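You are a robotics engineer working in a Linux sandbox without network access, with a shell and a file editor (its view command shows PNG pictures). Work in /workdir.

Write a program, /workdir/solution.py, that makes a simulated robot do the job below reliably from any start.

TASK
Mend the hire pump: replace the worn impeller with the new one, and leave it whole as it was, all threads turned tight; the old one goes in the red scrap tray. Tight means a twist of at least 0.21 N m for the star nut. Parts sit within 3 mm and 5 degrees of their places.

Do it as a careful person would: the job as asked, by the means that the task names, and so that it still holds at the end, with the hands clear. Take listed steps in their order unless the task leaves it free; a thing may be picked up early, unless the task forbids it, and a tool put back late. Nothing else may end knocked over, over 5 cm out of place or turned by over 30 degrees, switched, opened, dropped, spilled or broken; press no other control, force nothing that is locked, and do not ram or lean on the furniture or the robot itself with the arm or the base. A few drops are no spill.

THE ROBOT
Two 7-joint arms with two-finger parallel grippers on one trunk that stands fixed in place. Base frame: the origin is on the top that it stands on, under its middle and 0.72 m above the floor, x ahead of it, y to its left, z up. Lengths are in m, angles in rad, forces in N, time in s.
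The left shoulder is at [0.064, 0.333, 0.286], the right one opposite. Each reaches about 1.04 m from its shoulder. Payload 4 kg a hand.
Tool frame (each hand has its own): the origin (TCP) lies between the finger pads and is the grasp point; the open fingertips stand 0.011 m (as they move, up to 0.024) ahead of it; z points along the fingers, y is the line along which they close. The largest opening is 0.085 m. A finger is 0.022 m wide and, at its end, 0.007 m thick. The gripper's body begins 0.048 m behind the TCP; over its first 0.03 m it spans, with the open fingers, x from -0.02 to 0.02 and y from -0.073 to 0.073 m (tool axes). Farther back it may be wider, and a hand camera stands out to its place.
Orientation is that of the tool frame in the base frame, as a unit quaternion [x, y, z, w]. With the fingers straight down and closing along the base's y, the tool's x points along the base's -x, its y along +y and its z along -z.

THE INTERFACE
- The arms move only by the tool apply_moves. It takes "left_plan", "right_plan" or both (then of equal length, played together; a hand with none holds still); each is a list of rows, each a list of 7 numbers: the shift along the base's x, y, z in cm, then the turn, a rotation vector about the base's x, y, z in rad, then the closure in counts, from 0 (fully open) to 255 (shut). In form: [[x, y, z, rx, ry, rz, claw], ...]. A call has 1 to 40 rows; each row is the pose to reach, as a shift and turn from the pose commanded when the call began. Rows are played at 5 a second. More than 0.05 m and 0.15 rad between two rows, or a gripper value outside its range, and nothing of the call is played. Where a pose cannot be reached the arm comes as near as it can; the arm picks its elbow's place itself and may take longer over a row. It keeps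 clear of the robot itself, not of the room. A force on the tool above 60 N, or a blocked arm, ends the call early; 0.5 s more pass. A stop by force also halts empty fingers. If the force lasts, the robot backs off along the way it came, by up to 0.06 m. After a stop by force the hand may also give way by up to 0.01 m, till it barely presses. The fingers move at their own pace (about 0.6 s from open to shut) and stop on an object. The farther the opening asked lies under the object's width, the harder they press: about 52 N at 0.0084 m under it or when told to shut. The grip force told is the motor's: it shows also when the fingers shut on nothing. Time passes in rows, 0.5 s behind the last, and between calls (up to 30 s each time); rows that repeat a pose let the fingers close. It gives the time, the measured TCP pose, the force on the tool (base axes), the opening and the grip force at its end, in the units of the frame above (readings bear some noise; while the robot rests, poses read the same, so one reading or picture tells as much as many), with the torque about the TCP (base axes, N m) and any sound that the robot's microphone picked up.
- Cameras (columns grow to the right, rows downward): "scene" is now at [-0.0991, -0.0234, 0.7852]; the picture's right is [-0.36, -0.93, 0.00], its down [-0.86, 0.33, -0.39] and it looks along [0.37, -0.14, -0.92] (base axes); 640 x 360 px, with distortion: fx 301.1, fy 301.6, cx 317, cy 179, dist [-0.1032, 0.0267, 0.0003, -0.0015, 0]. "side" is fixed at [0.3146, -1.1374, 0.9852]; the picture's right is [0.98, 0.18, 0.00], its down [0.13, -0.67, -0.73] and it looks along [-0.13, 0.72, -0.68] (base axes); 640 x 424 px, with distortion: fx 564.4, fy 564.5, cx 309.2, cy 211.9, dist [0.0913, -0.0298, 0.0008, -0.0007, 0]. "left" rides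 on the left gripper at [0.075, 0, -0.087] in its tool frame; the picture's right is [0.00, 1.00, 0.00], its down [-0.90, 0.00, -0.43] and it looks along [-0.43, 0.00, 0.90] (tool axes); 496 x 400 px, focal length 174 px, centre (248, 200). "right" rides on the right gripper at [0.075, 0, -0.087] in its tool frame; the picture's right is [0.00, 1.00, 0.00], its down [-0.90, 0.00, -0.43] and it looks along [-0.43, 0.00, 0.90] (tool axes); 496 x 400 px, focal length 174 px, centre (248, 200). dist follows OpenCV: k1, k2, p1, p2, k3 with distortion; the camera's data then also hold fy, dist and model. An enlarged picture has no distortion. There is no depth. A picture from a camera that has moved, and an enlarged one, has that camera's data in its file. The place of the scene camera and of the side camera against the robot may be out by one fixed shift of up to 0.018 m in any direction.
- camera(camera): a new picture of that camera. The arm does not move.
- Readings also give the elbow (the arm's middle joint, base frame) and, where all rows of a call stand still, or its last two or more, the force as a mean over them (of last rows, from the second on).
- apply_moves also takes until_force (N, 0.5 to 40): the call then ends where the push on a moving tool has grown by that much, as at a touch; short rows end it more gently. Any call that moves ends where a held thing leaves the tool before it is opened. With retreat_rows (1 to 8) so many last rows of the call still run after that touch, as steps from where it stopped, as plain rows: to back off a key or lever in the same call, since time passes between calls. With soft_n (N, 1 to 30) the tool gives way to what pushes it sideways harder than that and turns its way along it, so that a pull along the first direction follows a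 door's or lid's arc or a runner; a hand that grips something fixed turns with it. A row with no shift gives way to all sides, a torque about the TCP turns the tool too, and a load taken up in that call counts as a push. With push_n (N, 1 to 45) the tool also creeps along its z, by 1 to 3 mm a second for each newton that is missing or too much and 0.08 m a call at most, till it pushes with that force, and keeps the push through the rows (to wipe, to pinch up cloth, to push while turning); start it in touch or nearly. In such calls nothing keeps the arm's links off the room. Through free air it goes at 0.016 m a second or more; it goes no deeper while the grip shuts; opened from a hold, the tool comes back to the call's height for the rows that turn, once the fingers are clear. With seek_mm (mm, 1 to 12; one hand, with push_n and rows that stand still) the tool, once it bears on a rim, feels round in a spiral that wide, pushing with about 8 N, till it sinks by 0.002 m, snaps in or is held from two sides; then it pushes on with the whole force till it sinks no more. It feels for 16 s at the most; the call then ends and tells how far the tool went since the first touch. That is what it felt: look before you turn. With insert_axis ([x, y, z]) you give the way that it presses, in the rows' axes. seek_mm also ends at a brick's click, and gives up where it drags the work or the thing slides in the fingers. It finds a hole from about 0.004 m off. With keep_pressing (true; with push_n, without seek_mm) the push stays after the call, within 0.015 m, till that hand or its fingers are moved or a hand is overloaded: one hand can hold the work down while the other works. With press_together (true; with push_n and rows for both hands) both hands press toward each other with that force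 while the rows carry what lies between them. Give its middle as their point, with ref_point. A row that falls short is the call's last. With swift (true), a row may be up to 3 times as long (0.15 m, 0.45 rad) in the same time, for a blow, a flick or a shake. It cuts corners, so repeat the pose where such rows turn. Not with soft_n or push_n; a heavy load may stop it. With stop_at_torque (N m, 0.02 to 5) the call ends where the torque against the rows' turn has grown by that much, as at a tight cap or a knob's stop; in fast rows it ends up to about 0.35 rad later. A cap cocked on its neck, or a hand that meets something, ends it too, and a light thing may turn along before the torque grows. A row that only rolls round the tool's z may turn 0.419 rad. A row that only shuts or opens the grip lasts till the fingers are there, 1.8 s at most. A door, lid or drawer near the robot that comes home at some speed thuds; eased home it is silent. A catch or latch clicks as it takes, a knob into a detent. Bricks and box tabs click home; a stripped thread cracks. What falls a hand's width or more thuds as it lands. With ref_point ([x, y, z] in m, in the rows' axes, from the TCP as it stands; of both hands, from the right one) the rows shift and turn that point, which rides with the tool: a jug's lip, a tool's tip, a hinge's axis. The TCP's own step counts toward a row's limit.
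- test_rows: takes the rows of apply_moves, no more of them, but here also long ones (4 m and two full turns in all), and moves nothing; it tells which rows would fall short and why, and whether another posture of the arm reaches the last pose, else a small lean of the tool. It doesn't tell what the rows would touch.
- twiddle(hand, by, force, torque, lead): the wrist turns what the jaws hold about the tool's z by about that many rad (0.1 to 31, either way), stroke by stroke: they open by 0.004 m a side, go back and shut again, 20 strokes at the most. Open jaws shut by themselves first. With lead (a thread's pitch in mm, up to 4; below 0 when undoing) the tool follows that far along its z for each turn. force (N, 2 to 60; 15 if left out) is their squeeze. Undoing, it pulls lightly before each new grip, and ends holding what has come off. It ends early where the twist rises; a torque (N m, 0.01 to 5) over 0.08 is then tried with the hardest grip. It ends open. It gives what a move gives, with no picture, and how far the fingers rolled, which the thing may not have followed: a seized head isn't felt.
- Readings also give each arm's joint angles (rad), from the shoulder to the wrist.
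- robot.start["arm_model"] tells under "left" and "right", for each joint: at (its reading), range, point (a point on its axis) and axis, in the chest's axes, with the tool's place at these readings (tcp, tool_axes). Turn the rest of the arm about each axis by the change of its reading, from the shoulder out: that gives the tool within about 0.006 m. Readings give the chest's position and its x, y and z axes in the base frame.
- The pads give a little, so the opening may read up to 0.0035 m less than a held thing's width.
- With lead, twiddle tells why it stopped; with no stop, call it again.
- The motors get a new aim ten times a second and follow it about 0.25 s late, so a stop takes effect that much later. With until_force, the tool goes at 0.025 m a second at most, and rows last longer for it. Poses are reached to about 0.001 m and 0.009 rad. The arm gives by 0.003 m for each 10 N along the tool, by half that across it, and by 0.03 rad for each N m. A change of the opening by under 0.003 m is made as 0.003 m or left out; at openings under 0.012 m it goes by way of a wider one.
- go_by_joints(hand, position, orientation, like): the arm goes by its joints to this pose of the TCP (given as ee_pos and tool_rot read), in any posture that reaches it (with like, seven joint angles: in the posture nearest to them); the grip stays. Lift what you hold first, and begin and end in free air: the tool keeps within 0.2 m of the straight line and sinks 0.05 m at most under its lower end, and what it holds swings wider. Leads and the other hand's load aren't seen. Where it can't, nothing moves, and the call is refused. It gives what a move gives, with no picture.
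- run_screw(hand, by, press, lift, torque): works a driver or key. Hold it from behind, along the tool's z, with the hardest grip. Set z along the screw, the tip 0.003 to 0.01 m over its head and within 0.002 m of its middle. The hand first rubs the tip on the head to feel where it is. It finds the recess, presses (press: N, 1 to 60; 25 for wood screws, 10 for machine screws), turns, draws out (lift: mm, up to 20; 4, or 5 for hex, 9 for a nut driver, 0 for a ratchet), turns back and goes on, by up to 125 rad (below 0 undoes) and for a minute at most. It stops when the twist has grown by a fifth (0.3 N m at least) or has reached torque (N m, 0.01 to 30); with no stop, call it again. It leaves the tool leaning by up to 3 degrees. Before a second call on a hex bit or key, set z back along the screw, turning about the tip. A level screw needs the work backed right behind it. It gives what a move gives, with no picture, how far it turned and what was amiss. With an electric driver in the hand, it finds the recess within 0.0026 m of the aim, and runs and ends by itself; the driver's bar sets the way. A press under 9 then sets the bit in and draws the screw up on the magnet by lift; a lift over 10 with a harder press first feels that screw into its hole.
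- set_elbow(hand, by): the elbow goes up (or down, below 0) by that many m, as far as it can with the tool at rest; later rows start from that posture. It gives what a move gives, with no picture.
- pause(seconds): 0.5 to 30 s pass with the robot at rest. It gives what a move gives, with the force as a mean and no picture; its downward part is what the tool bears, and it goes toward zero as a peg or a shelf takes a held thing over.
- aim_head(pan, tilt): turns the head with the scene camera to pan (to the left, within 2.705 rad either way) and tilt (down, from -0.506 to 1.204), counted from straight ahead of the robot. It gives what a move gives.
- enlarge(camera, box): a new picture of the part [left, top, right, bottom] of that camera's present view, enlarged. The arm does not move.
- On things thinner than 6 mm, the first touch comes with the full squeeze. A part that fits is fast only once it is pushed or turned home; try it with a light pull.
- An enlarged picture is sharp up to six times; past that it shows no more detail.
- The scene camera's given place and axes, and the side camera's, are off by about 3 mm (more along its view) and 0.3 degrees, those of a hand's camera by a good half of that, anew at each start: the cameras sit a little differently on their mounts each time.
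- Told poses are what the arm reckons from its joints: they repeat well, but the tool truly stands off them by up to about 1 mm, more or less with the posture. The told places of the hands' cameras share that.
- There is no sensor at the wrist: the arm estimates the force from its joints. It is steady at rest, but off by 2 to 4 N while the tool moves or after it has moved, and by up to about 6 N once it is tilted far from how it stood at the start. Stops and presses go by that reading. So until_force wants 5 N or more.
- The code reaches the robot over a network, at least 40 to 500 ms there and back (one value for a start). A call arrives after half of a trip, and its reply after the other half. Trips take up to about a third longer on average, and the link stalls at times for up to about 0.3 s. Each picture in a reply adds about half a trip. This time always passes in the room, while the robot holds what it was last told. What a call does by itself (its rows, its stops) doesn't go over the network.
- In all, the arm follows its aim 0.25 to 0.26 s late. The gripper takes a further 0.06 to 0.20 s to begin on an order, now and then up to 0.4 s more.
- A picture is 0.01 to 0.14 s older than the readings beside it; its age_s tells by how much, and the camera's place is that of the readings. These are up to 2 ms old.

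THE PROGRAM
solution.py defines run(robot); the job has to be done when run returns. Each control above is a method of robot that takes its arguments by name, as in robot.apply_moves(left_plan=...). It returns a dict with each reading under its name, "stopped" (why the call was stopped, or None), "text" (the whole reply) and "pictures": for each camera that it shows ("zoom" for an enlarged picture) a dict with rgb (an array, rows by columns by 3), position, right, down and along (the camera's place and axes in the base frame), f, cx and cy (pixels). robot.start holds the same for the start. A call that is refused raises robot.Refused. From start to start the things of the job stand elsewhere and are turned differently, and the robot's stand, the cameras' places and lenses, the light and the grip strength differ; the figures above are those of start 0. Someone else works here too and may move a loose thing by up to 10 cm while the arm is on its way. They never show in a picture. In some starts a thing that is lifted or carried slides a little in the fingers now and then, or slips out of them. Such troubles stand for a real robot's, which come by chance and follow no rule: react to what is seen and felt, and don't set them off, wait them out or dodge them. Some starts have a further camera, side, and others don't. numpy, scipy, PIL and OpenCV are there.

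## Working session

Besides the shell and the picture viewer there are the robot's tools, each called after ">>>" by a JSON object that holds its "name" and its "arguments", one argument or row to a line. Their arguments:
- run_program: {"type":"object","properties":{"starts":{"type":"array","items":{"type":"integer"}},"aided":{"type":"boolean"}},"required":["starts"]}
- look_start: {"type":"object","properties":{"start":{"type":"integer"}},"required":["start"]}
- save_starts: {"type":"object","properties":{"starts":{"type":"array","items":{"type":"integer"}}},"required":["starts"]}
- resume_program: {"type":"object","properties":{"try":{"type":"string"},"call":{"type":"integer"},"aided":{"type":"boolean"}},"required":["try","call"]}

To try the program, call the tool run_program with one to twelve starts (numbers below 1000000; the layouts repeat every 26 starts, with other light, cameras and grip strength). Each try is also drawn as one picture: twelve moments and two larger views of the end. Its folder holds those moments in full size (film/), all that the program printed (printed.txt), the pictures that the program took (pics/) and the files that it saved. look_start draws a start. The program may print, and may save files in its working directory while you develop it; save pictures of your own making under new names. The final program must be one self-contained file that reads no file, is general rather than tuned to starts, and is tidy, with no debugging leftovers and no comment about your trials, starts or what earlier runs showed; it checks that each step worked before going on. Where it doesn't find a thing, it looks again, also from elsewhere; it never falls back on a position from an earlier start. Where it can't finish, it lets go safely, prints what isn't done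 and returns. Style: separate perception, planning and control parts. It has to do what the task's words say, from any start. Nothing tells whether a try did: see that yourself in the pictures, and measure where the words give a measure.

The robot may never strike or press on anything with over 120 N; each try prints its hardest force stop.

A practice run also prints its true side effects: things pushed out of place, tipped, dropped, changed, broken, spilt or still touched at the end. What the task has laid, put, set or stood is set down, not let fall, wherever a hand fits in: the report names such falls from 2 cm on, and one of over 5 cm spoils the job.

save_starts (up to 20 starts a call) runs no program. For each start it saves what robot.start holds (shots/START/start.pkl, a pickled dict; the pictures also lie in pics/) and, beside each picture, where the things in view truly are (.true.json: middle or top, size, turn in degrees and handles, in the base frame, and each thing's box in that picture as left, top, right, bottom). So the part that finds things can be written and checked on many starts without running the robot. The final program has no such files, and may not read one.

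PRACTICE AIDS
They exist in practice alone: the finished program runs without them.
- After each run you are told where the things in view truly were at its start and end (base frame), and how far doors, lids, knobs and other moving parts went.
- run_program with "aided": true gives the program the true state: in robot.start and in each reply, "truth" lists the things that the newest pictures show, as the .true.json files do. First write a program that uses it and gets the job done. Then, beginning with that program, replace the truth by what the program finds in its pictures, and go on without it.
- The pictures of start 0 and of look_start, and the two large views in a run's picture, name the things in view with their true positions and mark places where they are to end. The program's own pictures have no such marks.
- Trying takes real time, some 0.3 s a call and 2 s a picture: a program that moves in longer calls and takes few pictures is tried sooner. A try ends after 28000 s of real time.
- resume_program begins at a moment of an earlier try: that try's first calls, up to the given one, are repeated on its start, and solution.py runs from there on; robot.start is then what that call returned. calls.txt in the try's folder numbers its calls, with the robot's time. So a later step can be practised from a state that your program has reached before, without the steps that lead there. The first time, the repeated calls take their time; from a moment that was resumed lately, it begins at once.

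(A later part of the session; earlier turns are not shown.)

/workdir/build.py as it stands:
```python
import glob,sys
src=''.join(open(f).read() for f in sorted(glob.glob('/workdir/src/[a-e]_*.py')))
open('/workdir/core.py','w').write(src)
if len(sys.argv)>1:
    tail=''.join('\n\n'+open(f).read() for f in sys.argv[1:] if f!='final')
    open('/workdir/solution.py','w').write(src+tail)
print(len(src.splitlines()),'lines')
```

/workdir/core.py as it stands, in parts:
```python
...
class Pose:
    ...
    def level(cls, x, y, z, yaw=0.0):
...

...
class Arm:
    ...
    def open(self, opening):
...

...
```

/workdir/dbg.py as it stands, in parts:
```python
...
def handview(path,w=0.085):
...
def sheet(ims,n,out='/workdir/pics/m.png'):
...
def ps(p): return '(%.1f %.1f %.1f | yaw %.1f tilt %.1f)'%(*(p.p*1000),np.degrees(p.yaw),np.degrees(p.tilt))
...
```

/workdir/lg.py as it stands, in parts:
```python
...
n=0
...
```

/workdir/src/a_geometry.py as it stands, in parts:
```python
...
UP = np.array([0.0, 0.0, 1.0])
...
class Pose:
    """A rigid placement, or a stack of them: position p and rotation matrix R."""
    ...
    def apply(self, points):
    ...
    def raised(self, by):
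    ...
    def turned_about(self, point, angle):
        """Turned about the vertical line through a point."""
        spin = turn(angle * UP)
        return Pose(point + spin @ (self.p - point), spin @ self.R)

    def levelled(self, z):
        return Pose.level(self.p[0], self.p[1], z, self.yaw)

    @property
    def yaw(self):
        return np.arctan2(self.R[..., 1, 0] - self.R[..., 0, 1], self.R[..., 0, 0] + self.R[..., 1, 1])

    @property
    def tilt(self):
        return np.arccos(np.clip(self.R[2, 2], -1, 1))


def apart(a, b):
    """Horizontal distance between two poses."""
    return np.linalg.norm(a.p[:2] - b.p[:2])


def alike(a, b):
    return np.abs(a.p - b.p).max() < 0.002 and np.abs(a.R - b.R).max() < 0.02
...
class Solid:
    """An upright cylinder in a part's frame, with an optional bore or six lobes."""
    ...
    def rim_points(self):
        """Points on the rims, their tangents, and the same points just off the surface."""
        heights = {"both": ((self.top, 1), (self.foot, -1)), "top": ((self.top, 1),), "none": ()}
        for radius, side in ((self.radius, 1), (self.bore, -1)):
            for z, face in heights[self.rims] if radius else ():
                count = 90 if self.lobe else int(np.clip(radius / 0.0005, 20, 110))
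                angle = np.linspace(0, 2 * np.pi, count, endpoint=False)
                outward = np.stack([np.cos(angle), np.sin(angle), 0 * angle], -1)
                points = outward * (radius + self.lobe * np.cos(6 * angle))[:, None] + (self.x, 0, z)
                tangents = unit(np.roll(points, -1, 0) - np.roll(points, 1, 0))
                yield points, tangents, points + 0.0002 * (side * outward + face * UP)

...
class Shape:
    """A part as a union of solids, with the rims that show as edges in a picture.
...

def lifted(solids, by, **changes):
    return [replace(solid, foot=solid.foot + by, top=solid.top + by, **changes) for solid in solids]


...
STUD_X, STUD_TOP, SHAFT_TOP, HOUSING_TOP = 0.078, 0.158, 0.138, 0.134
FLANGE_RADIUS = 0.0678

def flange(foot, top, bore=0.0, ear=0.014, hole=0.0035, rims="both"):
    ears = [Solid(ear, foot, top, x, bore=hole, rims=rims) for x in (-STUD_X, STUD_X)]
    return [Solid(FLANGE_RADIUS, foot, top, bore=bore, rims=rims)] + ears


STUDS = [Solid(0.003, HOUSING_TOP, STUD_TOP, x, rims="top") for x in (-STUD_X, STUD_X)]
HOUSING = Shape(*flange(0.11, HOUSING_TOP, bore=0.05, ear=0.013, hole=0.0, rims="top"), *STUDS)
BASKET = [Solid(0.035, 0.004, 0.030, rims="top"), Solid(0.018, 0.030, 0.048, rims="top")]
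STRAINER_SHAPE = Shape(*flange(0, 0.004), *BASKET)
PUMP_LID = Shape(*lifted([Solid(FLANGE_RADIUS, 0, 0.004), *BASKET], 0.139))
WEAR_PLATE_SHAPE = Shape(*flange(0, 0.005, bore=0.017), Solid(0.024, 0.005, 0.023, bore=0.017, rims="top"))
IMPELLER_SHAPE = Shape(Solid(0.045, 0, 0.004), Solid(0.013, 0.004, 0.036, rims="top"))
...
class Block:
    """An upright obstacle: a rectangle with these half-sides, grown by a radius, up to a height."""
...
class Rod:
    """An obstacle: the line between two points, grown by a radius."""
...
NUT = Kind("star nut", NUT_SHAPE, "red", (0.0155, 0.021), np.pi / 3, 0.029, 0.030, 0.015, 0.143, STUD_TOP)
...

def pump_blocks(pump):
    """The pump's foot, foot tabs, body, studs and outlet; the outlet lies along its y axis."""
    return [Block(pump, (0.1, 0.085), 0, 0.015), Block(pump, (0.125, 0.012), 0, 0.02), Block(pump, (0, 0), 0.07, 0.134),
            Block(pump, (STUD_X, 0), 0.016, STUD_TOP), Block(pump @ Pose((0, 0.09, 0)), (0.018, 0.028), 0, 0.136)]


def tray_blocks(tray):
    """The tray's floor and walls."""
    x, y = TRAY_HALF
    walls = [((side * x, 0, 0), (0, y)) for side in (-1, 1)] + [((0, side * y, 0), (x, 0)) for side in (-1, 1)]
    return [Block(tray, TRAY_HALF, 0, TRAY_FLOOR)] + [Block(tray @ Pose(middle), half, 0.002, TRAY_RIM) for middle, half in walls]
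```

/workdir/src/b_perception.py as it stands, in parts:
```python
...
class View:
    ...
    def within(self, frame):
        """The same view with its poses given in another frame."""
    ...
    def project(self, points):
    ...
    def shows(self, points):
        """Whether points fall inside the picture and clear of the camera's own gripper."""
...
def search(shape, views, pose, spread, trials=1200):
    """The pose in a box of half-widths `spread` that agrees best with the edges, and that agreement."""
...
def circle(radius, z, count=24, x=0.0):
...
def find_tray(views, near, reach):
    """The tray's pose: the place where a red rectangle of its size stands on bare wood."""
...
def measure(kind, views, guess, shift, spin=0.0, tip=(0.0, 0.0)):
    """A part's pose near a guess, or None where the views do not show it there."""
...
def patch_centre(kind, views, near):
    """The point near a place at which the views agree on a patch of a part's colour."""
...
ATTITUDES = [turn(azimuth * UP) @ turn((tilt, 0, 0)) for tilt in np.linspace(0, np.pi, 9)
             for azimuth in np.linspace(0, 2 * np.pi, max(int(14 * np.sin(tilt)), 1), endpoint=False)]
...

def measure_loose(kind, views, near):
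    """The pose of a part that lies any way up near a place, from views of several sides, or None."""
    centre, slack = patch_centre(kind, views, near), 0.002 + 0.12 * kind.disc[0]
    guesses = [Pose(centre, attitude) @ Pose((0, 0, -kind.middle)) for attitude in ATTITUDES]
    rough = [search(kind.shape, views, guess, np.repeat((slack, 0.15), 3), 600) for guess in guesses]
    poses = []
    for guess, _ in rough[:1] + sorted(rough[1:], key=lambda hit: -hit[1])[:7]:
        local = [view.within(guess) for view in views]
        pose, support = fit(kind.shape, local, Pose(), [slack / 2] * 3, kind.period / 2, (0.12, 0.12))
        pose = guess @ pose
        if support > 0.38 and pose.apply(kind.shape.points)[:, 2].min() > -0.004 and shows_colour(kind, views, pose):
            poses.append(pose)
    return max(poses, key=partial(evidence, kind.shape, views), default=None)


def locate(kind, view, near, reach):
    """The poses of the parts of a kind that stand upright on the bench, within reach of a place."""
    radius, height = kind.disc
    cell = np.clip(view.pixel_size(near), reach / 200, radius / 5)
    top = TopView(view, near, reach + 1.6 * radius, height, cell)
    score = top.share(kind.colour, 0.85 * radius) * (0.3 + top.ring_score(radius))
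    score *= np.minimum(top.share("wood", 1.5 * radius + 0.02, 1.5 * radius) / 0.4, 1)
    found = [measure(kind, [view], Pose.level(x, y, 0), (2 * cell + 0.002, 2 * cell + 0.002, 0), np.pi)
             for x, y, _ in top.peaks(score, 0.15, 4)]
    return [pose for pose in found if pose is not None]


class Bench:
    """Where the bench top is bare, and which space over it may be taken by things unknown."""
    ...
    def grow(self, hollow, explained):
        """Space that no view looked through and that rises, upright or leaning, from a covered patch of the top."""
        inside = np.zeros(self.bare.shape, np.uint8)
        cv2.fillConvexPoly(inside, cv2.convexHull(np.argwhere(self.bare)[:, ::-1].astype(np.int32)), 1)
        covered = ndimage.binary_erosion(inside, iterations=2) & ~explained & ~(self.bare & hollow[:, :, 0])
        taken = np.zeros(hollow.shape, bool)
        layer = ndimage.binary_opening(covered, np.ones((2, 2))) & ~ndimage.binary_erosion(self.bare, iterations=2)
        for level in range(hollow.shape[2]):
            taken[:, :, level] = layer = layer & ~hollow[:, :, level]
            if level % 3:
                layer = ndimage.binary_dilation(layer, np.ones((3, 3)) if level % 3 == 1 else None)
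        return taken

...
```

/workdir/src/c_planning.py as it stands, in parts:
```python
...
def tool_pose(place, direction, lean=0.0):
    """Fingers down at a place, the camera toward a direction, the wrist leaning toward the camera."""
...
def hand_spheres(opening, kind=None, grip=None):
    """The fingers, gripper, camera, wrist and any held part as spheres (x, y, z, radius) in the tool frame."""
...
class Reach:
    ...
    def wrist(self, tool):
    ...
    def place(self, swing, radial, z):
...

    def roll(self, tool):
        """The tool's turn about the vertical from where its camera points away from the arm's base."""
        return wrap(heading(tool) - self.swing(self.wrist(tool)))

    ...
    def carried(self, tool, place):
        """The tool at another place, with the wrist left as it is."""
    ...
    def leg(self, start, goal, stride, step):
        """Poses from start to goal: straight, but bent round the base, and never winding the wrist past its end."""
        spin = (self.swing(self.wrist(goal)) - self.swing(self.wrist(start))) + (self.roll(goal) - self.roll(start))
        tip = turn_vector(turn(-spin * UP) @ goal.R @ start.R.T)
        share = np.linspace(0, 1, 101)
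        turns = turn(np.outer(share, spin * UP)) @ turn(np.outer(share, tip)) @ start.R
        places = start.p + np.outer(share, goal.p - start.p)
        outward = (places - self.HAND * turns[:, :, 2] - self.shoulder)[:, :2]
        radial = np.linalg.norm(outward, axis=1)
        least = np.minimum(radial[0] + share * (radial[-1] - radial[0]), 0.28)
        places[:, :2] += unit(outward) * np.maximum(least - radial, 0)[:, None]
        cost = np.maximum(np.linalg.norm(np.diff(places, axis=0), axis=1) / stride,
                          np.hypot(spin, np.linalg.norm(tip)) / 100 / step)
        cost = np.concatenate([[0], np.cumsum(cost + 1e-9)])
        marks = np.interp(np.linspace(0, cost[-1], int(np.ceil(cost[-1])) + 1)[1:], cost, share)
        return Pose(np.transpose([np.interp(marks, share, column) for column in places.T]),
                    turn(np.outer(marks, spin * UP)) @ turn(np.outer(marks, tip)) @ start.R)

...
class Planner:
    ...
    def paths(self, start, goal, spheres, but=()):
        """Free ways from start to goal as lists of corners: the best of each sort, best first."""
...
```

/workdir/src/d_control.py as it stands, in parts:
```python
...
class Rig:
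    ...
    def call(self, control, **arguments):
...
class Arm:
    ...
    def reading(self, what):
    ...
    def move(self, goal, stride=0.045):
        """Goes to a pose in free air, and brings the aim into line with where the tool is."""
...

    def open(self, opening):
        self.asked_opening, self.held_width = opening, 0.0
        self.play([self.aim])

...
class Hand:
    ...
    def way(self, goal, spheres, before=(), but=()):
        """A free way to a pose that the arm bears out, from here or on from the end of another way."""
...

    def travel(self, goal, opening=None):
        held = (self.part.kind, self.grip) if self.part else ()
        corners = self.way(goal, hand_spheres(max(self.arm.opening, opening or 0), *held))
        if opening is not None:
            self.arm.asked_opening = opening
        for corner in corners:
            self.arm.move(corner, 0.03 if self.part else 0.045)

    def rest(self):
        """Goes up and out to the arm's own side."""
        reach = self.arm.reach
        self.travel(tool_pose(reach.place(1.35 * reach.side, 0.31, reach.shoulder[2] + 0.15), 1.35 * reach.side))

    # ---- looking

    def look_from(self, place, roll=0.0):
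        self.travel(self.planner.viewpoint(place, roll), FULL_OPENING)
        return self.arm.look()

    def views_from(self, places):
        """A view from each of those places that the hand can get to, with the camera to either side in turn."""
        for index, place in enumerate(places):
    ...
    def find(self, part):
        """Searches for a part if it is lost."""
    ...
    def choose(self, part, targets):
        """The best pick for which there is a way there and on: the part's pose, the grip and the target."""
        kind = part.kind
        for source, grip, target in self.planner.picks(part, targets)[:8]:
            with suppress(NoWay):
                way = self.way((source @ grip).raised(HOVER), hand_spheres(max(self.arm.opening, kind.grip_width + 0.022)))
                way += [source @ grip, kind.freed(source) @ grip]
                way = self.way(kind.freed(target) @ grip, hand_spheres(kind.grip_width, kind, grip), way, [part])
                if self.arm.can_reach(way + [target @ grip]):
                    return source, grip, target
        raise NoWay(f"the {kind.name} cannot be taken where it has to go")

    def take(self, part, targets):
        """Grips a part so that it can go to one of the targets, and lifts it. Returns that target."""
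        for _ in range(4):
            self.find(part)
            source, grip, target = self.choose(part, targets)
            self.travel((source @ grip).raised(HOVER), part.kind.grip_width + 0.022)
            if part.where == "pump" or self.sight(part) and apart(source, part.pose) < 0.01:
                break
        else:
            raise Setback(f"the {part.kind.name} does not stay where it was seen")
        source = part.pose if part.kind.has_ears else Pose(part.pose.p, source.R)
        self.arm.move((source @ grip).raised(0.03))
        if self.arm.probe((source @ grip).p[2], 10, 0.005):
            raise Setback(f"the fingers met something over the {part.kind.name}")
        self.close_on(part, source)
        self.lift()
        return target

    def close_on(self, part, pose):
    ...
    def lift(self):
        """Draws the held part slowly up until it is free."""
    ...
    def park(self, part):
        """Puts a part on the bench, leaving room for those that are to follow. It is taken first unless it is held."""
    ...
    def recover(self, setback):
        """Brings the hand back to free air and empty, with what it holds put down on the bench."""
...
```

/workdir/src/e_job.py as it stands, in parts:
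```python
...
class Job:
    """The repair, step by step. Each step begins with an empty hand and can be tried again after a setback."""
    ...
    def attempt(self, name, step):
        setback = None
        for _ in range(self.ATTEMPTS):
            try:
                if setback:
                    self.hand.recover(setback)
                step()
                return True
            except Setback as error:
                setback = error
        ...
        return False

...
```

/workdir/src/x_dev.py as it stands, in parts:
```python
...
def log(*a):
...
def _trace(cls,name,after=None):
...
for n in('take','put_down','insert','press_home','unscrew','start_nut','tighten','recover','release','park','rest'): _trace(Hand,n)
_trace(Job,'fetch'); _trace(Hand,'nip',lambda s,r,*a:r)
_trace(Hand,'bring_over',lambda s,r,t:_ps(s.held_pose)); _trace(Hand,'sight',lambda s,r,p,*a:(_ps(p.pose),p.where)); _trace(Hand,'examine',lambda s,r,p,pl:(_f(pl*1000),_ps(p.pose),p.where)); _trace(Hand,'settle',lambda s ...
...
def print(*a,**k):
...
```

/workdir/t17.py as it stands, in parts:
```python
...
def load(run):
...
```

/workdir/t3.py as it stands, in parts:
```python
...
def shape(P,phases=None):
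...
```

View /workdir/pics/m.png

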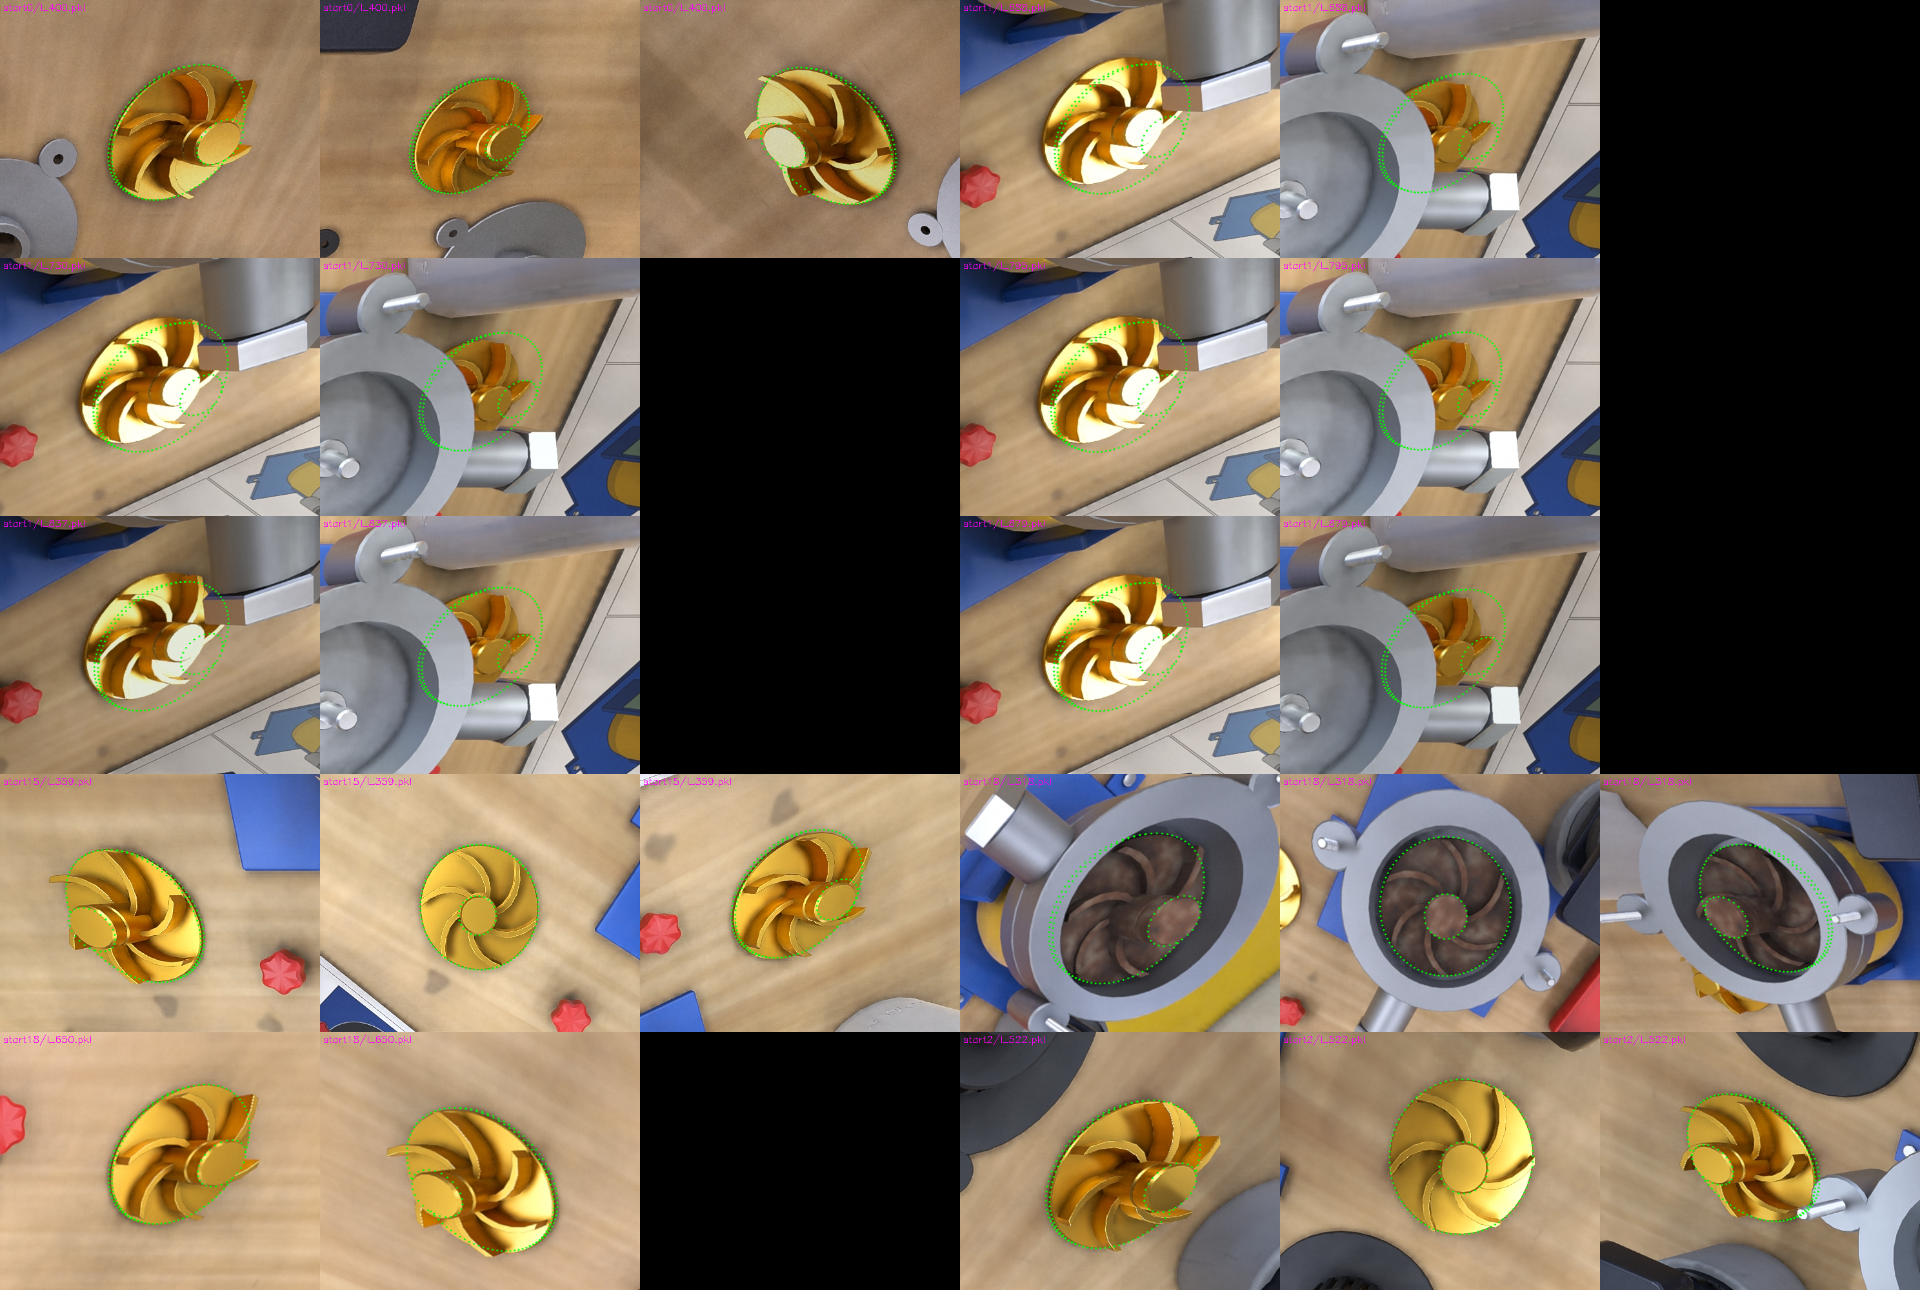

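```bash
cd /workdir && python3 - <<'EOF'
b=open('src/b_perception.py').read()
old=b[b.index("def measure_loose"):b.index("def locate")]
new='''def measure_loose(kind, views, near):
    """The pose of a part that lies level or any way up near a place, from views of several sides, or None."""
    centre, slack = patch_centre(kind, views, near), 0.002 + 0.12 * kind.disc[0]
    guesses = [Pose(centre, attitude) @ Pose((0, 0, -kind.middle)) for attitude in ATTITUDES]
    rough = sorted((search(kind.shape, views, guess, np.repeat((slack, 0.15), 3), 600) for guess in guesses), key=lambda hit: -hit[1])
    poses = [measure(kind, views, Pose(near - kind.middle * UP), (0.02, 0.02, 0), np.pi)]
    for guess in guesses[:1] + [guess for guess, _ in rough[:7]]:
        pose = measure(kind, [view.within(guess) for view in views], Pose(), [slack] * 3, np.pi, (0.12, 0.12))
        poses.append(pose and guess @ pose)
    possible = [pose for pose in poses if pose and pose.apply(kind.shape.points)[:, 2].min() > -0.004]
    return max(possible, key=partial(evidence, kind.shape, views), default=None)


'''
b=b.replace(old,new)
b=b.replace("taken[:, :, level] = layer = layer & ~hollow[:, :, level]","taken[:, :, level] = layer = layer & ~hollow[:, :, level] & ~explained")
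open('src/b_perception.py','w').write(b)

a=open('src/a_geometry.py').read()
old=a[a.index("def pump_blocks"):a.index("def tray_blocks")]
new='''def pump_blocks(pump):
    """The pump's foot, foot tabs, body, ears, outlet and studs; the outlet lies along its y axis."""
    return [Block(pump, (0.1, 0.085), 0, 0.015), Block(pump, (0.125, 0.012), 0, 0.02), Block(pump, (0, 0), 0.07, HOUSING_TOP),
            Block(pump, (STUD_X, 0), 0.016, HOUSING_TOP), Block(pump @ Pose((0, 0.09, 0)), (0.018, 0.028), 0, 0.136),
            *[Block(pump @ Pose((x, 0, 0)), (0, 0), 0.005, STUD_TOP) for x in (-STUD_X, STUD_X)]]


'''
open('src/a_geometry.py','w').write(a.replace(old,new))

c=open('src/c_planning.py').read()
c=c.replace("least = np.minimum(radial[0] + share * (radial[-1] - radial[0]), 0.28)","least = np.minimum(radial[0] + share * (radial[-1] - radial[0]), 0.38)")
open('src/c_planning.py','w').write(c)
EOF
grep -n "HOUSING =\|HOUSING\b\|STUDS" src/*.py; python3 - <<'EOF'
import pickle,numpy as np
st=pickle.load(open('/workdir/shots/0/start.pkl','rb'))
for h in('left','right'):
    for k,v in st['arm_model'][h].items(): print(h,k,np.round(v,3).tolist())
print([k for k in st])
EOF
grep -h "^#[12] " runs/022_start{0,7}/log.txt | cut -c1-200; grep -h " r t" runs/022_start{0,7}/log.txt | cut -c1-200 | head -5
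```

```text
src/a_geometry.py:186:STUDS = [Solid(0.003, HOUSING_TOP, STUD_TOP, x, rims="top") for x in (-STUD_X, STUD_X)]
src/a_geometry.py:187:HOUSING = Shape(*flange(0.11, HOUSING_TOP, bore=0.05, ear=0.013, hole=0.0, rims="top"), *STUDS)
left at [0.863, 0.631, 0.225, 0.74, -0.134, 1.782, 2.434]
left range [[-3.054, 3.054], [-2.199, 2.199], [-3.054, 3.054], [0.035, 2.531], [-3.054, 3.054], [-2.042, 2.042], [-3.054, 3.054]]
left point [[0.06, 0.33, -0.128], [0.064, 0.334, 0.0], [0.15, 0.243, 0.17], [0.226, 0.144, 0.339], [0.377, 0.007, 0.382], [0.456, -0.061, 0.404], [0.456, -0.061, 0.236]]
left axis [[0.0, 0.0, -1.0], [0.76, 0.65, 0.0], [0.384, -0.448, 0.807], [0.623, 0.771, 0.132], [0.743, -0.636, 0.209], [0.65, 0.76, 0.001], [-0.0, 0.001, -1.0]]
#1 test_rows every row is in reach
#2 l t8 34r [-327.9 693.2 56.1] 4.49 0  -> [128.6 632.7 435.8] h77.4 l0.2 F [0.7 -0.9 0.4] M [0.23 0.08 0.01] w85.3 q [0.1 -0.2 1.3 1.5 0.2 1.7 -0.2]  
#1 test_rows every row is in reach
#2 l t8 34r [-211.8 471.5 22.8] 4.49 0  -> [127.8 633.0 435.7] h77.7 l0.2 F [-0.5 1.5 -0.9] M [-0.27 -0.09 0.04] w85.1 q [-0.7 -0.0 0.6 1.5 0.0 1.7 -0.0]  
#4 r t11 14r [-268.9 -147.4 44.8] 1.79 0  -> [127.8 -632.4 435.9] h-77.3 l0.4 F [-0.9 -1.4 -1.5] M [0.29 -0.11 0.04] w85.3 q [0.1 -0.1 1.3 1.5 0.1 1.7 -0.1]  
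#403 r t575 1r [0.0 0.0 0.0] 0.00 0  -> [127.9 -632.6 435.9] h-77.5 l0.3 F [-0.3 -0.9 -1.7] M [0.18 0.12 0.06] w85.3 q [0.1 -0.1 1.3 1.5 0.1 1.7 -0.1]  
#404 r t576 1r [0.0 0.0 0.0] 0.00 0  -> [127.9 -632.6 435.9] h-77.5 l0.3 F [-0.2 -0.9 -1.9] M [0.18 0.12 0.06] w85.3 q [0.1 -0.1 1.3 1.5 0.1 1.7 -0.1]  
#406 r t577 1r [0.0 0.0 -0.1] 0.00 0  -> [127.9 -632.6 435.9] h-77.5 l0.3 F [-0.2 -0.8 -1.8] M [0.17 0.13 0.06] w85.3 q [0.1 -0.1 1.3 1.5 0.1 1.7 -0.1]  
#409 r t579 1r [0.0 0.0 0.0] 0.00 0  -> [127.9 -632.6 435.9] h-77.5 l0.3 F [-0.3 -0.9 -1.9] M [0.18 0.11 0.06] w85.3 q [0.1 -0.1 1.3 1.5 0.1 1.7 -0.1]  Traceback (most recent call last):
  File "<stdin>", line 4, in <module>
    return _wrapfunc(a, 'round', decimals=decimals, out=out)
    return _wrapit(obj, method, *args, **kwds)
    result = getattr(arr, method)(*args, **kwds)
numpy._core._exceptions._UFuncOutputCastingError: Cannot cast ufunc 'multiply' output from dtype('float64') to dtype('bool') with casting rule 'same_kind'
```

```bash
cd /workdir && python3 - <<'EOF'
a=open('src/a_geometry.py').read()
a=a.replace('''STUDS = [Solid(0.003, HOUSING_TOP, STUD_TOP, x, rims="top") for x in (-STUD_X, STUD_X)]
HOUSING = Shape(*flange(0.11, HOUSING_TOP, bore=0.05, ear=0.013, hole=0.0, rims="top"), *STUDS)
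''','')
old=a[a.index("def flange("):a.index("BASKET =")]
a=a.replace(old,'''def flange(thickness, bore=0.0):
    ears = [Solid(0.014, 0, thickness, x, bore=0.0035) for x in (-STUD_X, STUD_X)]
    return [Solid(FLANGE_RADIUS, 0, thickness, bore=bore)] + ears


''')
a=a.replace("flange(0, 0.004)","flange(0.004)").replace("flange(0, 0.005, bore=0.017)","flange(0.005, bore=0.017)")
a=a.replace('''def lifted(solids, by, **changes):
    return [replace(solid, foot=solid.foot + by, top=solid.top + by, **changes) for solid in solids]''','''def lifted(solids, by):
    return [replace(solid, foot=solid.foot + by, top=solid.top + by) for solid in solids]''')
a=a.replace(''', "top": ((self.top, 1),), "none": ()}''',''', "top": ((self.top, 1),)}''')
open('src/a_geometry.py','w').write(a)

d=open('src/d_control.py').read()
d=d.replace('''    def open(self, opening):''','''    @property
    def turned_over(self):
        """Whether the shoulder has flipped, which leaves its joints near their ends."""
        first, _, third = self.reading("joint angles")[:3]
        return max(abs(first + self.reach.swing(self.reach.wrist(self.tool))), abs(third)) > 2.0

    def turn_back(self):
        """Brings the arm into its plain posture, with the tool ending where it is."""
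        tool = self.tool
        like = [-self.reach.swing(self.reach.wrist(tool)), 0.0, 0.0, 1.5, 0.0, 1.7, -self.reach.roll(tool)]
        self.rig.call("go_by_joints", hand=self.name, position=tool.p.tolist(),
                      orientation=Rotation.from_matrix(tool.R).as_quat().tolist(), like=list(map(float, like)))
        self.aim, self.aim_is_sure = self.tool, False

    def open(self, opening):''')
old=d[d.index("    def travel(self"):d.index("    # ---- looking")]
new='''    def spheres(self, opening=0.0):
        return hand_spheres(max(self.arm.opening, opening), *((self.part.kind, self.grip) if self.part else ()))

    def travel(self, goal, opening=None):
        corners = self.way(goal, self.spheres(opening or 0.0))
        if opening is not None:
            self.arm.asked_opening = opening
        for corner in corners:
            self.arm.move(corner, 0.03 if self.part else 0.045)

    def rest(self):
        """Goes up and out to the arm's own side."""
        swing = 1.35 * self.arm.reach.side
        self.travel(tool_pose(self.arm.reach.perch(swing), swing))

    def untwist(self):
        """If the arm's shoulder has turned over, goes up to where it can be turned back in free air, and does so."""
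        arm = self.arm
        if arm.turned_over:
            perch = arm.reach.carried(arm.aim, arm.reach.perch(arm.reach.swing(arm.aim.p)))
            with suppress(Setback):
                for corner in next(self.planner.paths(arm.aim, perch, self.spheres()), ()):
                    arm.move(corner, 0.03)
            with suppress(Setback):
                if arm.tool.p[2] > perch.p[2] - 0.05:
                    arm.turn_back()

'''
d=d.replace(old,new)
d=d.replace("hand_spheres(max(self.arm.opening, kind.grip_width + 0.022))","self.spheres(kind.grip_width + 0.022)")
d=d.replace('''                self.lift()
            return self.park(part)''','''                self.lift()
            self.untwist()
            return self.park(part)''')
d=d.replace('''            self.find(part)
            source, grip, target = self.choose(part, targets)''','''            self.find(part)
            self.untwist()
            source, grip, target = self.choose(part, targets)''')
open('src/d_control.py','w').write(d)

c=open('src/c_planning.py').read()
c=c.replace('''    def roll(self, tool):
        """The tool's turn''','''    def perch(self, swing):
        """A place high over everything, at which the upper arm stands upright."""
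        return self.place(swing, 0.31, self.shoulder[2] + 0.15)

    def roll(self, tool):
        """The tool's turn''')
open('src/c_planning.py','w').write(c)

e=open('src/e_job.py').read()
e=e.replace('''                    self.hand.recover(setback)
                step()''','''                    self.hand.recover(setback)
                self.hand.untwist()
                step()''')
open('src/e_job.py','w').write(e)
t=open('src/x_dev.py').read()
t=t.replace("_trace(Job,'fetch');","_trace(Job,'fetch'); _trace(Arm,'turn_back');")
open('src/x_dev.py','w').write(t)
EOF
cat > src/x_resume.py <<'EOF'
def _resumed(robot,run_name):
    s=int(run_name.split('start')[1]); d=pickle.load(open(f'/workdir/runs/{run_name}/site.pkl','rb'))
    class R: start=pickle.load(open(f'/workdir/shots/{s%26}/start.pkl','rb')); Refused=robot.Refused
    j=Job(R); j.rig.robot=robot; site=j.site; site.pump=Pose(*d['pump']); site.tray=Pose(*d['tray'])
    j.rig.call('pause',seconds=0.5)
    for h in (j.worker,j.helper): h.arm.aim=h.arm.tool; h.arm.asked_opening=h.arm.opening
    j.hand.arm.correction=d['corr']
    site.bench=Bench.__new__(Bench); site.bench.__dict__.update(d['bench']); site.idle_arm=[Rod(*x) for x in d['idle']]
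    for part in (j.strainer,j.wear_plate,j.worn,j.new): part.pose=part.home=site.pump.raised(part.kind.seat)
    for nut,side in zip(j.nuts,(-1,1)): nut.pose=nut.home=site.pump@Pose((side*STUD_X,0,NUT.seat))
    site.parts,site.to_park=[*j.cover,j.worn,j.new],list(j.cover); j.new.pose,j.new.where=Pose(d['new']),'loose'
    return j
EOF
cat > src/x_t.py <<'EOF'
def run(robot):
    j=_resumed(robot,'022_start12')
    for p,xy in zip(j.cover,((.281,.18),(.051,-.171),(-.14,.5))): p.pose,p.where=Pose((*xy,0)),'loose'; j.site.to_park.remove(p)
    j.hand.recover(None)
    j.attempt('wear plate',partial(j.strip,j.wear_plate))
    j.attempt('scrap',j.scrap)
EOF
python3 build.py src/x_dev.py src/x_resume.py src/x_t.py; grep -n "" runs/022_start12/calls.txt | sed -n 238,246p | cut -c1-150
```

```text
1849 lines
238:238 397.4 s test_rows
239:239 401.8 s apply_moves
240:240 405.5 s apply_moves
241:241 409.7 s apply_moves
242:242 410.7 s apply_moves
243:243 411.7 s apply_moves
244:244 412.2 s test_rows
245:245 412.2 s test_rows
246:246 412.3 s test_rows
```

>>> {"name": "resume_program", "arguments": {
  "try": "022_start12",
  "call": 241,
  "aided": true
}}

```text
start 12: the program ran to its end; ended at 471 s after 48 calls; force stops 0; side effects: none; picture: runs/023_start12/film.png
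truly, at the start (base frame, m): wear plate middle [0.19, 0.0, 0.146], turned 90.0 degrees; strainer middle [0.19, 0.0, 0.163], turned 90.0 degrees; new impeller middle [0.012, 0.201, 0.018], turned -110.0 degrees; star nut middle [0.19, -0.078, 0.155], turned 90.0 degrees; star nut middle [0.19, 0.078, 0.155], turned 90.0 degrees; scrap top [0.2, -0.25, 0.004], turned 90.0 degrees; red scrap tray middle [0.2, -0.25, 0.015], turned 90.0 degrees
truly, at the end (base frame, m): wear plate middle [0.241, 0.48, 0.012], turned 120.0 degrees; strainer middle [-0.14, 0.5, 0.024], turned -150.0 degrees; new impeller middle [0.012, 0.201, 0.018], turned -110.0 degrees; star nut middle [0.281, 0.18, 0.012], turned 126.0 degrees; star nut middle [0.051, -0.171, 0.012], turned 8.0 degrees; worn impeller middle [0.201, -0.229, 0.022], turned 90.0 degrees; scrap top [0.2, -0.25, 0.004], turned 90.0 degrees; red scrap tray middle [0.2, -0.25, 0.015], turned 90.0 degrees; spirit level middle [-0.1, -0.5, 0.026], turned 178.0 degrees
```

```bash
cd /workdir && python3 lg.py 023_start12 0 50 q | grep -v "  T \|test_rows every" | sed -E 's/ F \[[^]]*\] Mz\S+//' | cut -c1-200 | head -60
```

```text
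#1 l t411 pause [0.0 0.0 0.0] 0.00 0 {'seconds': 0.5} -> [207.8 40.3 226.0] h7.1 l5.9 w69.7 q [3.1 -0.5 1.6 2.0 0.5 1.2 -1.7]
  > recover
#2 l t412 1r [0.0 0.0 0.0] 0.00 5  -> [207.8 40.3 226.0] h7.1 l5.9 w83.5 q [3.1 -0.5 1.7 2.0 0.5 1.2 -1.7]
#3 l t413 2r [0.0 0.0 24.0] 0.00 5  -> [207.6 40.1 250.0] h7.1 l5.7 w83.5 q [3.0 -0.5 1.6 1.9 0.4 1.2 -1.7]
===== wear plate real 467
#4 l t415 7r [-6.9 13.6 185.7] 0.00 5  -> [201.5 54.0 436.3] h7.2 l5.9 w83.5 q [2.8 -0.3 1.3 1.5 0.2 1.8 -1.5]
  > turn_back
#5 l t420 go_by_joints [0.0 0.0 0.0] 0.00 0 {'hand': 'left', 'position': [0.2015, 0.054, 0.4363], 'orientation': [0.9966990423269658, 0.06298098261444215, -0.05098460497359603, 0.004998490683685887], 
  > park wear plate
  > take wear plate
  > choose wear plate
  < choose ('(189.5 0.7 134.0 y90.0 t0.0)', 'lean 0.10', '(240.0 480.0 0.0 y120.0 t0.0)')
#10 l t423 5r [-10.3 -52.8 -210.3] -0.13 46  -> [191.3 1.5 225.8] h0.0 l6.0 w69.7 q [1.3 0.2 0.2 1.9 -0.2 1.1 -1.0]
#11 l t424 1r [-0.1 -0.8 -29.8] -0.00 46  -> [191.3 0.8 195.8] h0.1 l5.8 w69.7 q [1.3 0.3 0.3 1.9 -0.2 1.0 -1.0]
#12 l t425 6r [0.0 0.0 -29.9] 0.00 46 {uf10} -> [190.8 -0.3 166.2] h0.1 l5.8 w69.7 q [1.3 0.3 0.3 2.0 -0.2 0.9 -0.9]
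#13 l t427 1r [0.0 0.0 0.0] 0.00 255  -> [191.6 -0.1 166.2] h-0.3 l5.8 w48.1 q [1.3 0.3 0.3 2.0 -0.2 0.9 -0.9]
#14 l t430 12r [0.0 0.0 35.8] 0.00 255  -> [191.2 0.1 202.5] h-0.3 l5.8 w48.1 q [1.3 0.3 0.3 1.9 -0.2 1.0 -1.0]
  > put_down (240.0 480.0 0.0 y120.0 t0.0)
  > bring_over (240.0 480.0 0.0 y120.0 t0.0)
#16 l t432 4r [0.0 0.0 100.0] 0.00 255  -> [191.5 0.2 302.4] h-0.2 l5.6 w48.1 q [1.3 0.2 0.3 1.7 -0.1 1.3 -1.0]
#17 l t437 21r [50.2 480.4 -235.1] 0.53 255  -> [240.9 480.3 67.0] h29.9 l5.6 w48.1 q [-0.2 0.4 0.6 2.4 -0.5 0.5 0.7]
#18 enlarge [105, 89, 390, 318]
      M held wear plate d(-0.0 0.1 0.0 y0.3 t1.0) sup 0.63 col 1.00 ok
#19 l t438 1r [-0.4 -0.1 -0.0] -0.01 255  -> [241.2 480.3 67.4] h29.9 l4.9 w48.1 q [-0.2 0.4 0.6 2.4 -0.5 0.5 0.7]
  < bring_over (240.3 479.7 35.4 y120.2 t0.1)
  > settle (240.0 480.0 0.0 y120.0 t0.0)
#20 l t441 14r [0.0 0.0 -41.1] 0.00 255 {uf6} -> [241.0 480.2 32.7] h29.9 l4.9 w48.1 q [-0.4 0.5 0.4 2.5 -0.6 0.3 0.8] STOP14 force;
  < settle 0.7
  > release (240.0 480.0 0.0 y120.0 t0.0) loose
#21 l t442 1r [0.0 0.0 0.0] 0.00 70  -> [241.0 480.1 32.7] h29.9 l4.9 w62.3 q [-0.4 0.5 0.4 2.5 -0.6 0.3 0.8]
#22 l t444 5r [0.0 0.0 60.0] 0.00 70  -> [240.9 481.0 92.9] h29.9 l4.8 w62.3 q [-0.1 0.4 0.7 2.4 -0.4 0.6 0.6]
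  > sight wear plate
#23 enlarge [139, 90, 356, 264]
      M seen wear plate d(-1.0 -0.5 0.0 y0.2 t0.0) sup 0.62 col 1.00 ok
  < sight ('(239.0 479.5 0.0 y120.2 t0.0)', 'loose')
===== scrap real 499
  > take worn impeller
  > choose worn impeller
  < choose ('(189.5 0.7 114.0 y-165.0 t0.0)', 'lean -0.00', '(201.5 -229.3 4.0 y-165.0 t0.0)')
#28 l t448 15r [-51.5 -479.9 127.2] -1.83 112  -> [188.9 0.1 220.1] h-75.3 l0.3 w48.3 q [1.2 0.2 0.0 1.9 -0.0 1.0 0.1]
#29 l t449 1r [0.2 0.2 -30.0] 0.00 112  -> [189.8 1.1 189.2] h-74.9 l0.2 w48.3 q [1.2 0.3 0.0 2.0 -0.0 0.9 0.1]
#30 l t451 6r [0.0 0.0 -29.8] 0.00 112 {uf10} -> [190.2 0.7 159.3] h-74.9 l0.2 w48.3 q [1.2 0.3 0.0 2.0 -0.0 0.8 0.1]
#31 l t453 1r [0.0 0.0 0.0] 0.00 255  -> [189.9 0.6 159.6] h-74.9 l0.1 w25.5 q [1.2 0.3 0.0 2.0 -0.0 0.8 0.1]
#32 l t456 13r [0.0 0.0 36.4] 0.00 255  -> [189.6 1.0 196.5] h-74.9 l0.1 w25.5 q [1.2 0.2 0.0 2.0 -0.0 0.9 0.1]  ['heard: pop']
#34 l t458 3r [0.0 0.0 60.0] 0.00 255  -> [189.8 0.6 256.4] h-74.9 l0.1 w25.5 q [1.2 0.2 0.0 1.8 -0.0 1.1 0.1]
#35 l t460 8r [11.9 -230.0 -46.4] -0.00 255  -> [201.3 -229.1 209.5] h-74.9 l0.2 w25.5 q [1.3 0.7 0.0 1.1 -0.0 1.3 -0.0]
#36 l t461 2r [0.1 -0.0 -59.8] -0.00 255  -> [201.9 -229.6 150.8] h-74.9 l0.2 w25.5 q [1.3 0.8 0.0 1.2 -0.0 1.1 -0.0]
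#37 camera
      TRAY None
  > put_down (201.5 -229.3 4.0 y-165.0 t0.0)
  > bring_over (201.5 -229.3 4.0 y-165.0 t0.0)
#39 l t462 3r [-0.1 0.1 -65.2] -0.00 255  -> [201.9 -228.8 84.9] h-74.9 l0.1 w25.5 q [1.3 0.8 0.0 1.3 -0.0 1.0 0.0]
#40 enlarge [162, 138, 334, 277]
      M held worn impeller d(-0.2 0.5 0.3 y0.0 t0.6) sup 0.70 col 1.00 ok
#41 l t463 1r [-0.5 0.8 -0.3] -0.00 255  -> [201.1 -227.9 83.8] h-75.2 l0.7 w25.5 q [1.3 0.8 0.0 1.3 -0.0 1.0 0.0]
  < bring_over (201.4 -229.1 38.1 y-165.3 t0.2)
  > settle (201.5 -229.3 4.0 y-165.0 t0.0)
#42 l t467 14r [0.0 0.0 -40.7] 0.00 255 {uf6} -> [200.8 -228.0 49.5] h-75.2 l0.7 w25.5 q [1.3 0.9 0.0 1.4 -0.0 0.9 0.0] STOP14 force;
  < settle -0.2
  > release (201.5 -229.3 4.0 y-165.0 t0.0) loose
```

```bash
cd /workdir && ls runs/023_start12/pics | head -30; python3 - <<'EOF'
from dbg import *
import glob
ims=[]
for run in ['023_start12','022_start0','022_start7','022_start15']:
    L=open(f'runs/{run}/log.txt').read().split('\n')
    for i,l in enumerate(L):
        if 'TRAY' in l:
            n=[x for x in L[:i] if x.startswith('#')][-1]
            if 'camera' in n and not n.startswith('#5'): print(run,n,l)
EOF
ls runs/022_start7/pics | head -70 | tr '\n' ' '
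```

```text
299_zoom.json
299_zoom.png
304_zoom.json
304_zoom.png
319_left.json
319_left.png
322_zoom.json
322_zoom.png
327_zoom.json
327_zoom.png
330_left.json
330_left.png
023_start12 #37 camera        TRAY None
023_start12 #48 camera        TRAY (199.5 -249.3 0.0 y90.0 t0.0)
022_start0 #47 camera        TRAY (201.5 -444.1 0.0 y90.0 t0.0)
022_start0 #280 camera        TRAY None
022_start0 #291 camera        TRAY (199.5 -450.1 0.0 y90.0 t0.0)
022_start7 #268 camera        TRAY None
022_start7 #279 camera        TRAY (598.1 -177.2 0.0 y135.0 t0.0)
022_start15 #47 camera        TRAY (101.1 151.9 0.0 y90.0 t0.0)
022_start15 #310 camera        TRAY None
022_start15 #321 camera        TRAY (103.1 149.9 0.0 y90.0 t0.0)
000_left.json 000_left.png 000_right.json 000_right.png 000_scene.json 000_scene.png 000_side.json 000_side.png 008_scene.json 008_scene.png 010_scene.json 010_scene.png 012_scene.json 012_scene.png 013_right.json 013_right.png 016_left.json 016_left.png 020_left.json 020_left.png 023_left.json 023_left.png 027_left.json 027_left.png 030_left.json 030_left.png 034_left.json 034_left.png 037_left.json 037_left.png 041_left.json 041_left.png 044_left.json 044_left.png 045_zoom.json 045_zoom.png 049_left.json 049_left.png 050_zoom.json 050_zoom.png 054_left.json 054_left.png 055_zoom.json 055_zoom.png 058_left.json 058_left.png 059_zoom.json 059_zoom.png 061_scene.json 061_scene.png 151_zoom.json 151_zoom.png 157_zoom.json 157_zoom.png 243_zoom.json 243_zoom.png 248_zoom.json 248_zoom.png 264_zoom.json 264_zoom.png 270_zoom.json 270_zoom.png 284_zoom.json 284_zoom.png 290_zoom.json 290_zoom.png 305_left.json 305_left.png 309_zoom.json 309_zoom.png 
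```

```bash
cd /workdir && cat > t19.py <<'EOF'
from dbg import *
import glob
ims=[]
for run,tray in [('023_start12',(.2,-.25,90)),('022_start0',(.2,-.45,90)),('022_start7',(.601,-.177,135)),('022_start15',(.1,.15,90))]:
    fs=sorted(glob.glob(f'runs/{run}/pics/*_left.png'))
    fs=[f for f in fs if int(f.split('/')[-1][:3])>250][:2]
    for f,w in zip(fs,(0.026,0.04)):
        v=handview(f[:-4],w); T=Pose.level(*tray[:2],0,np.radians(tray[2]))
        r=find_tray([v],T.p+(0.05,0.03,0),0.15); print(f,r and ps(r))
        im=v.rgb.copy(); pts=T.apply([(x,y,0.025) for x in np.linspace(-.085,.085,18) for y in np.linspace(-.07,.07,15)])
        for u,s in zip(v.project(pts),v.shows(pts)): cv2.circle(im,tuple(map(int,u)),1,(0,255,0) if s else (255,0,255),-1)
        ims.append(im)
sheet(ims,4)
EOF
python3 t19.py
```

```text
runs/023_start12/pics/319_left.png None
runs/023_start12/pics/330_left.png (196.0 -250.0 0.0 | yaw 90.0 tilt 0.0)
runs/022_start0/pics/319_left.png None
runs/022_start0/pics/331_left.png (200.0 -450.0 0.0 | yaw 90.0 tilt 0.0)
runs/022_start7/pics/305_left.png None
runs/022_start7/pics/317_left.png (601.0 -177.0 0.0 | yaw 135.0 tilt 0.0)
runs/022_start15/pics/350_left.png None
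runs/022_start15/pics/362_left.png (100.0 150.0 0.0 | yaw 90.0 tilt 0.0)
```

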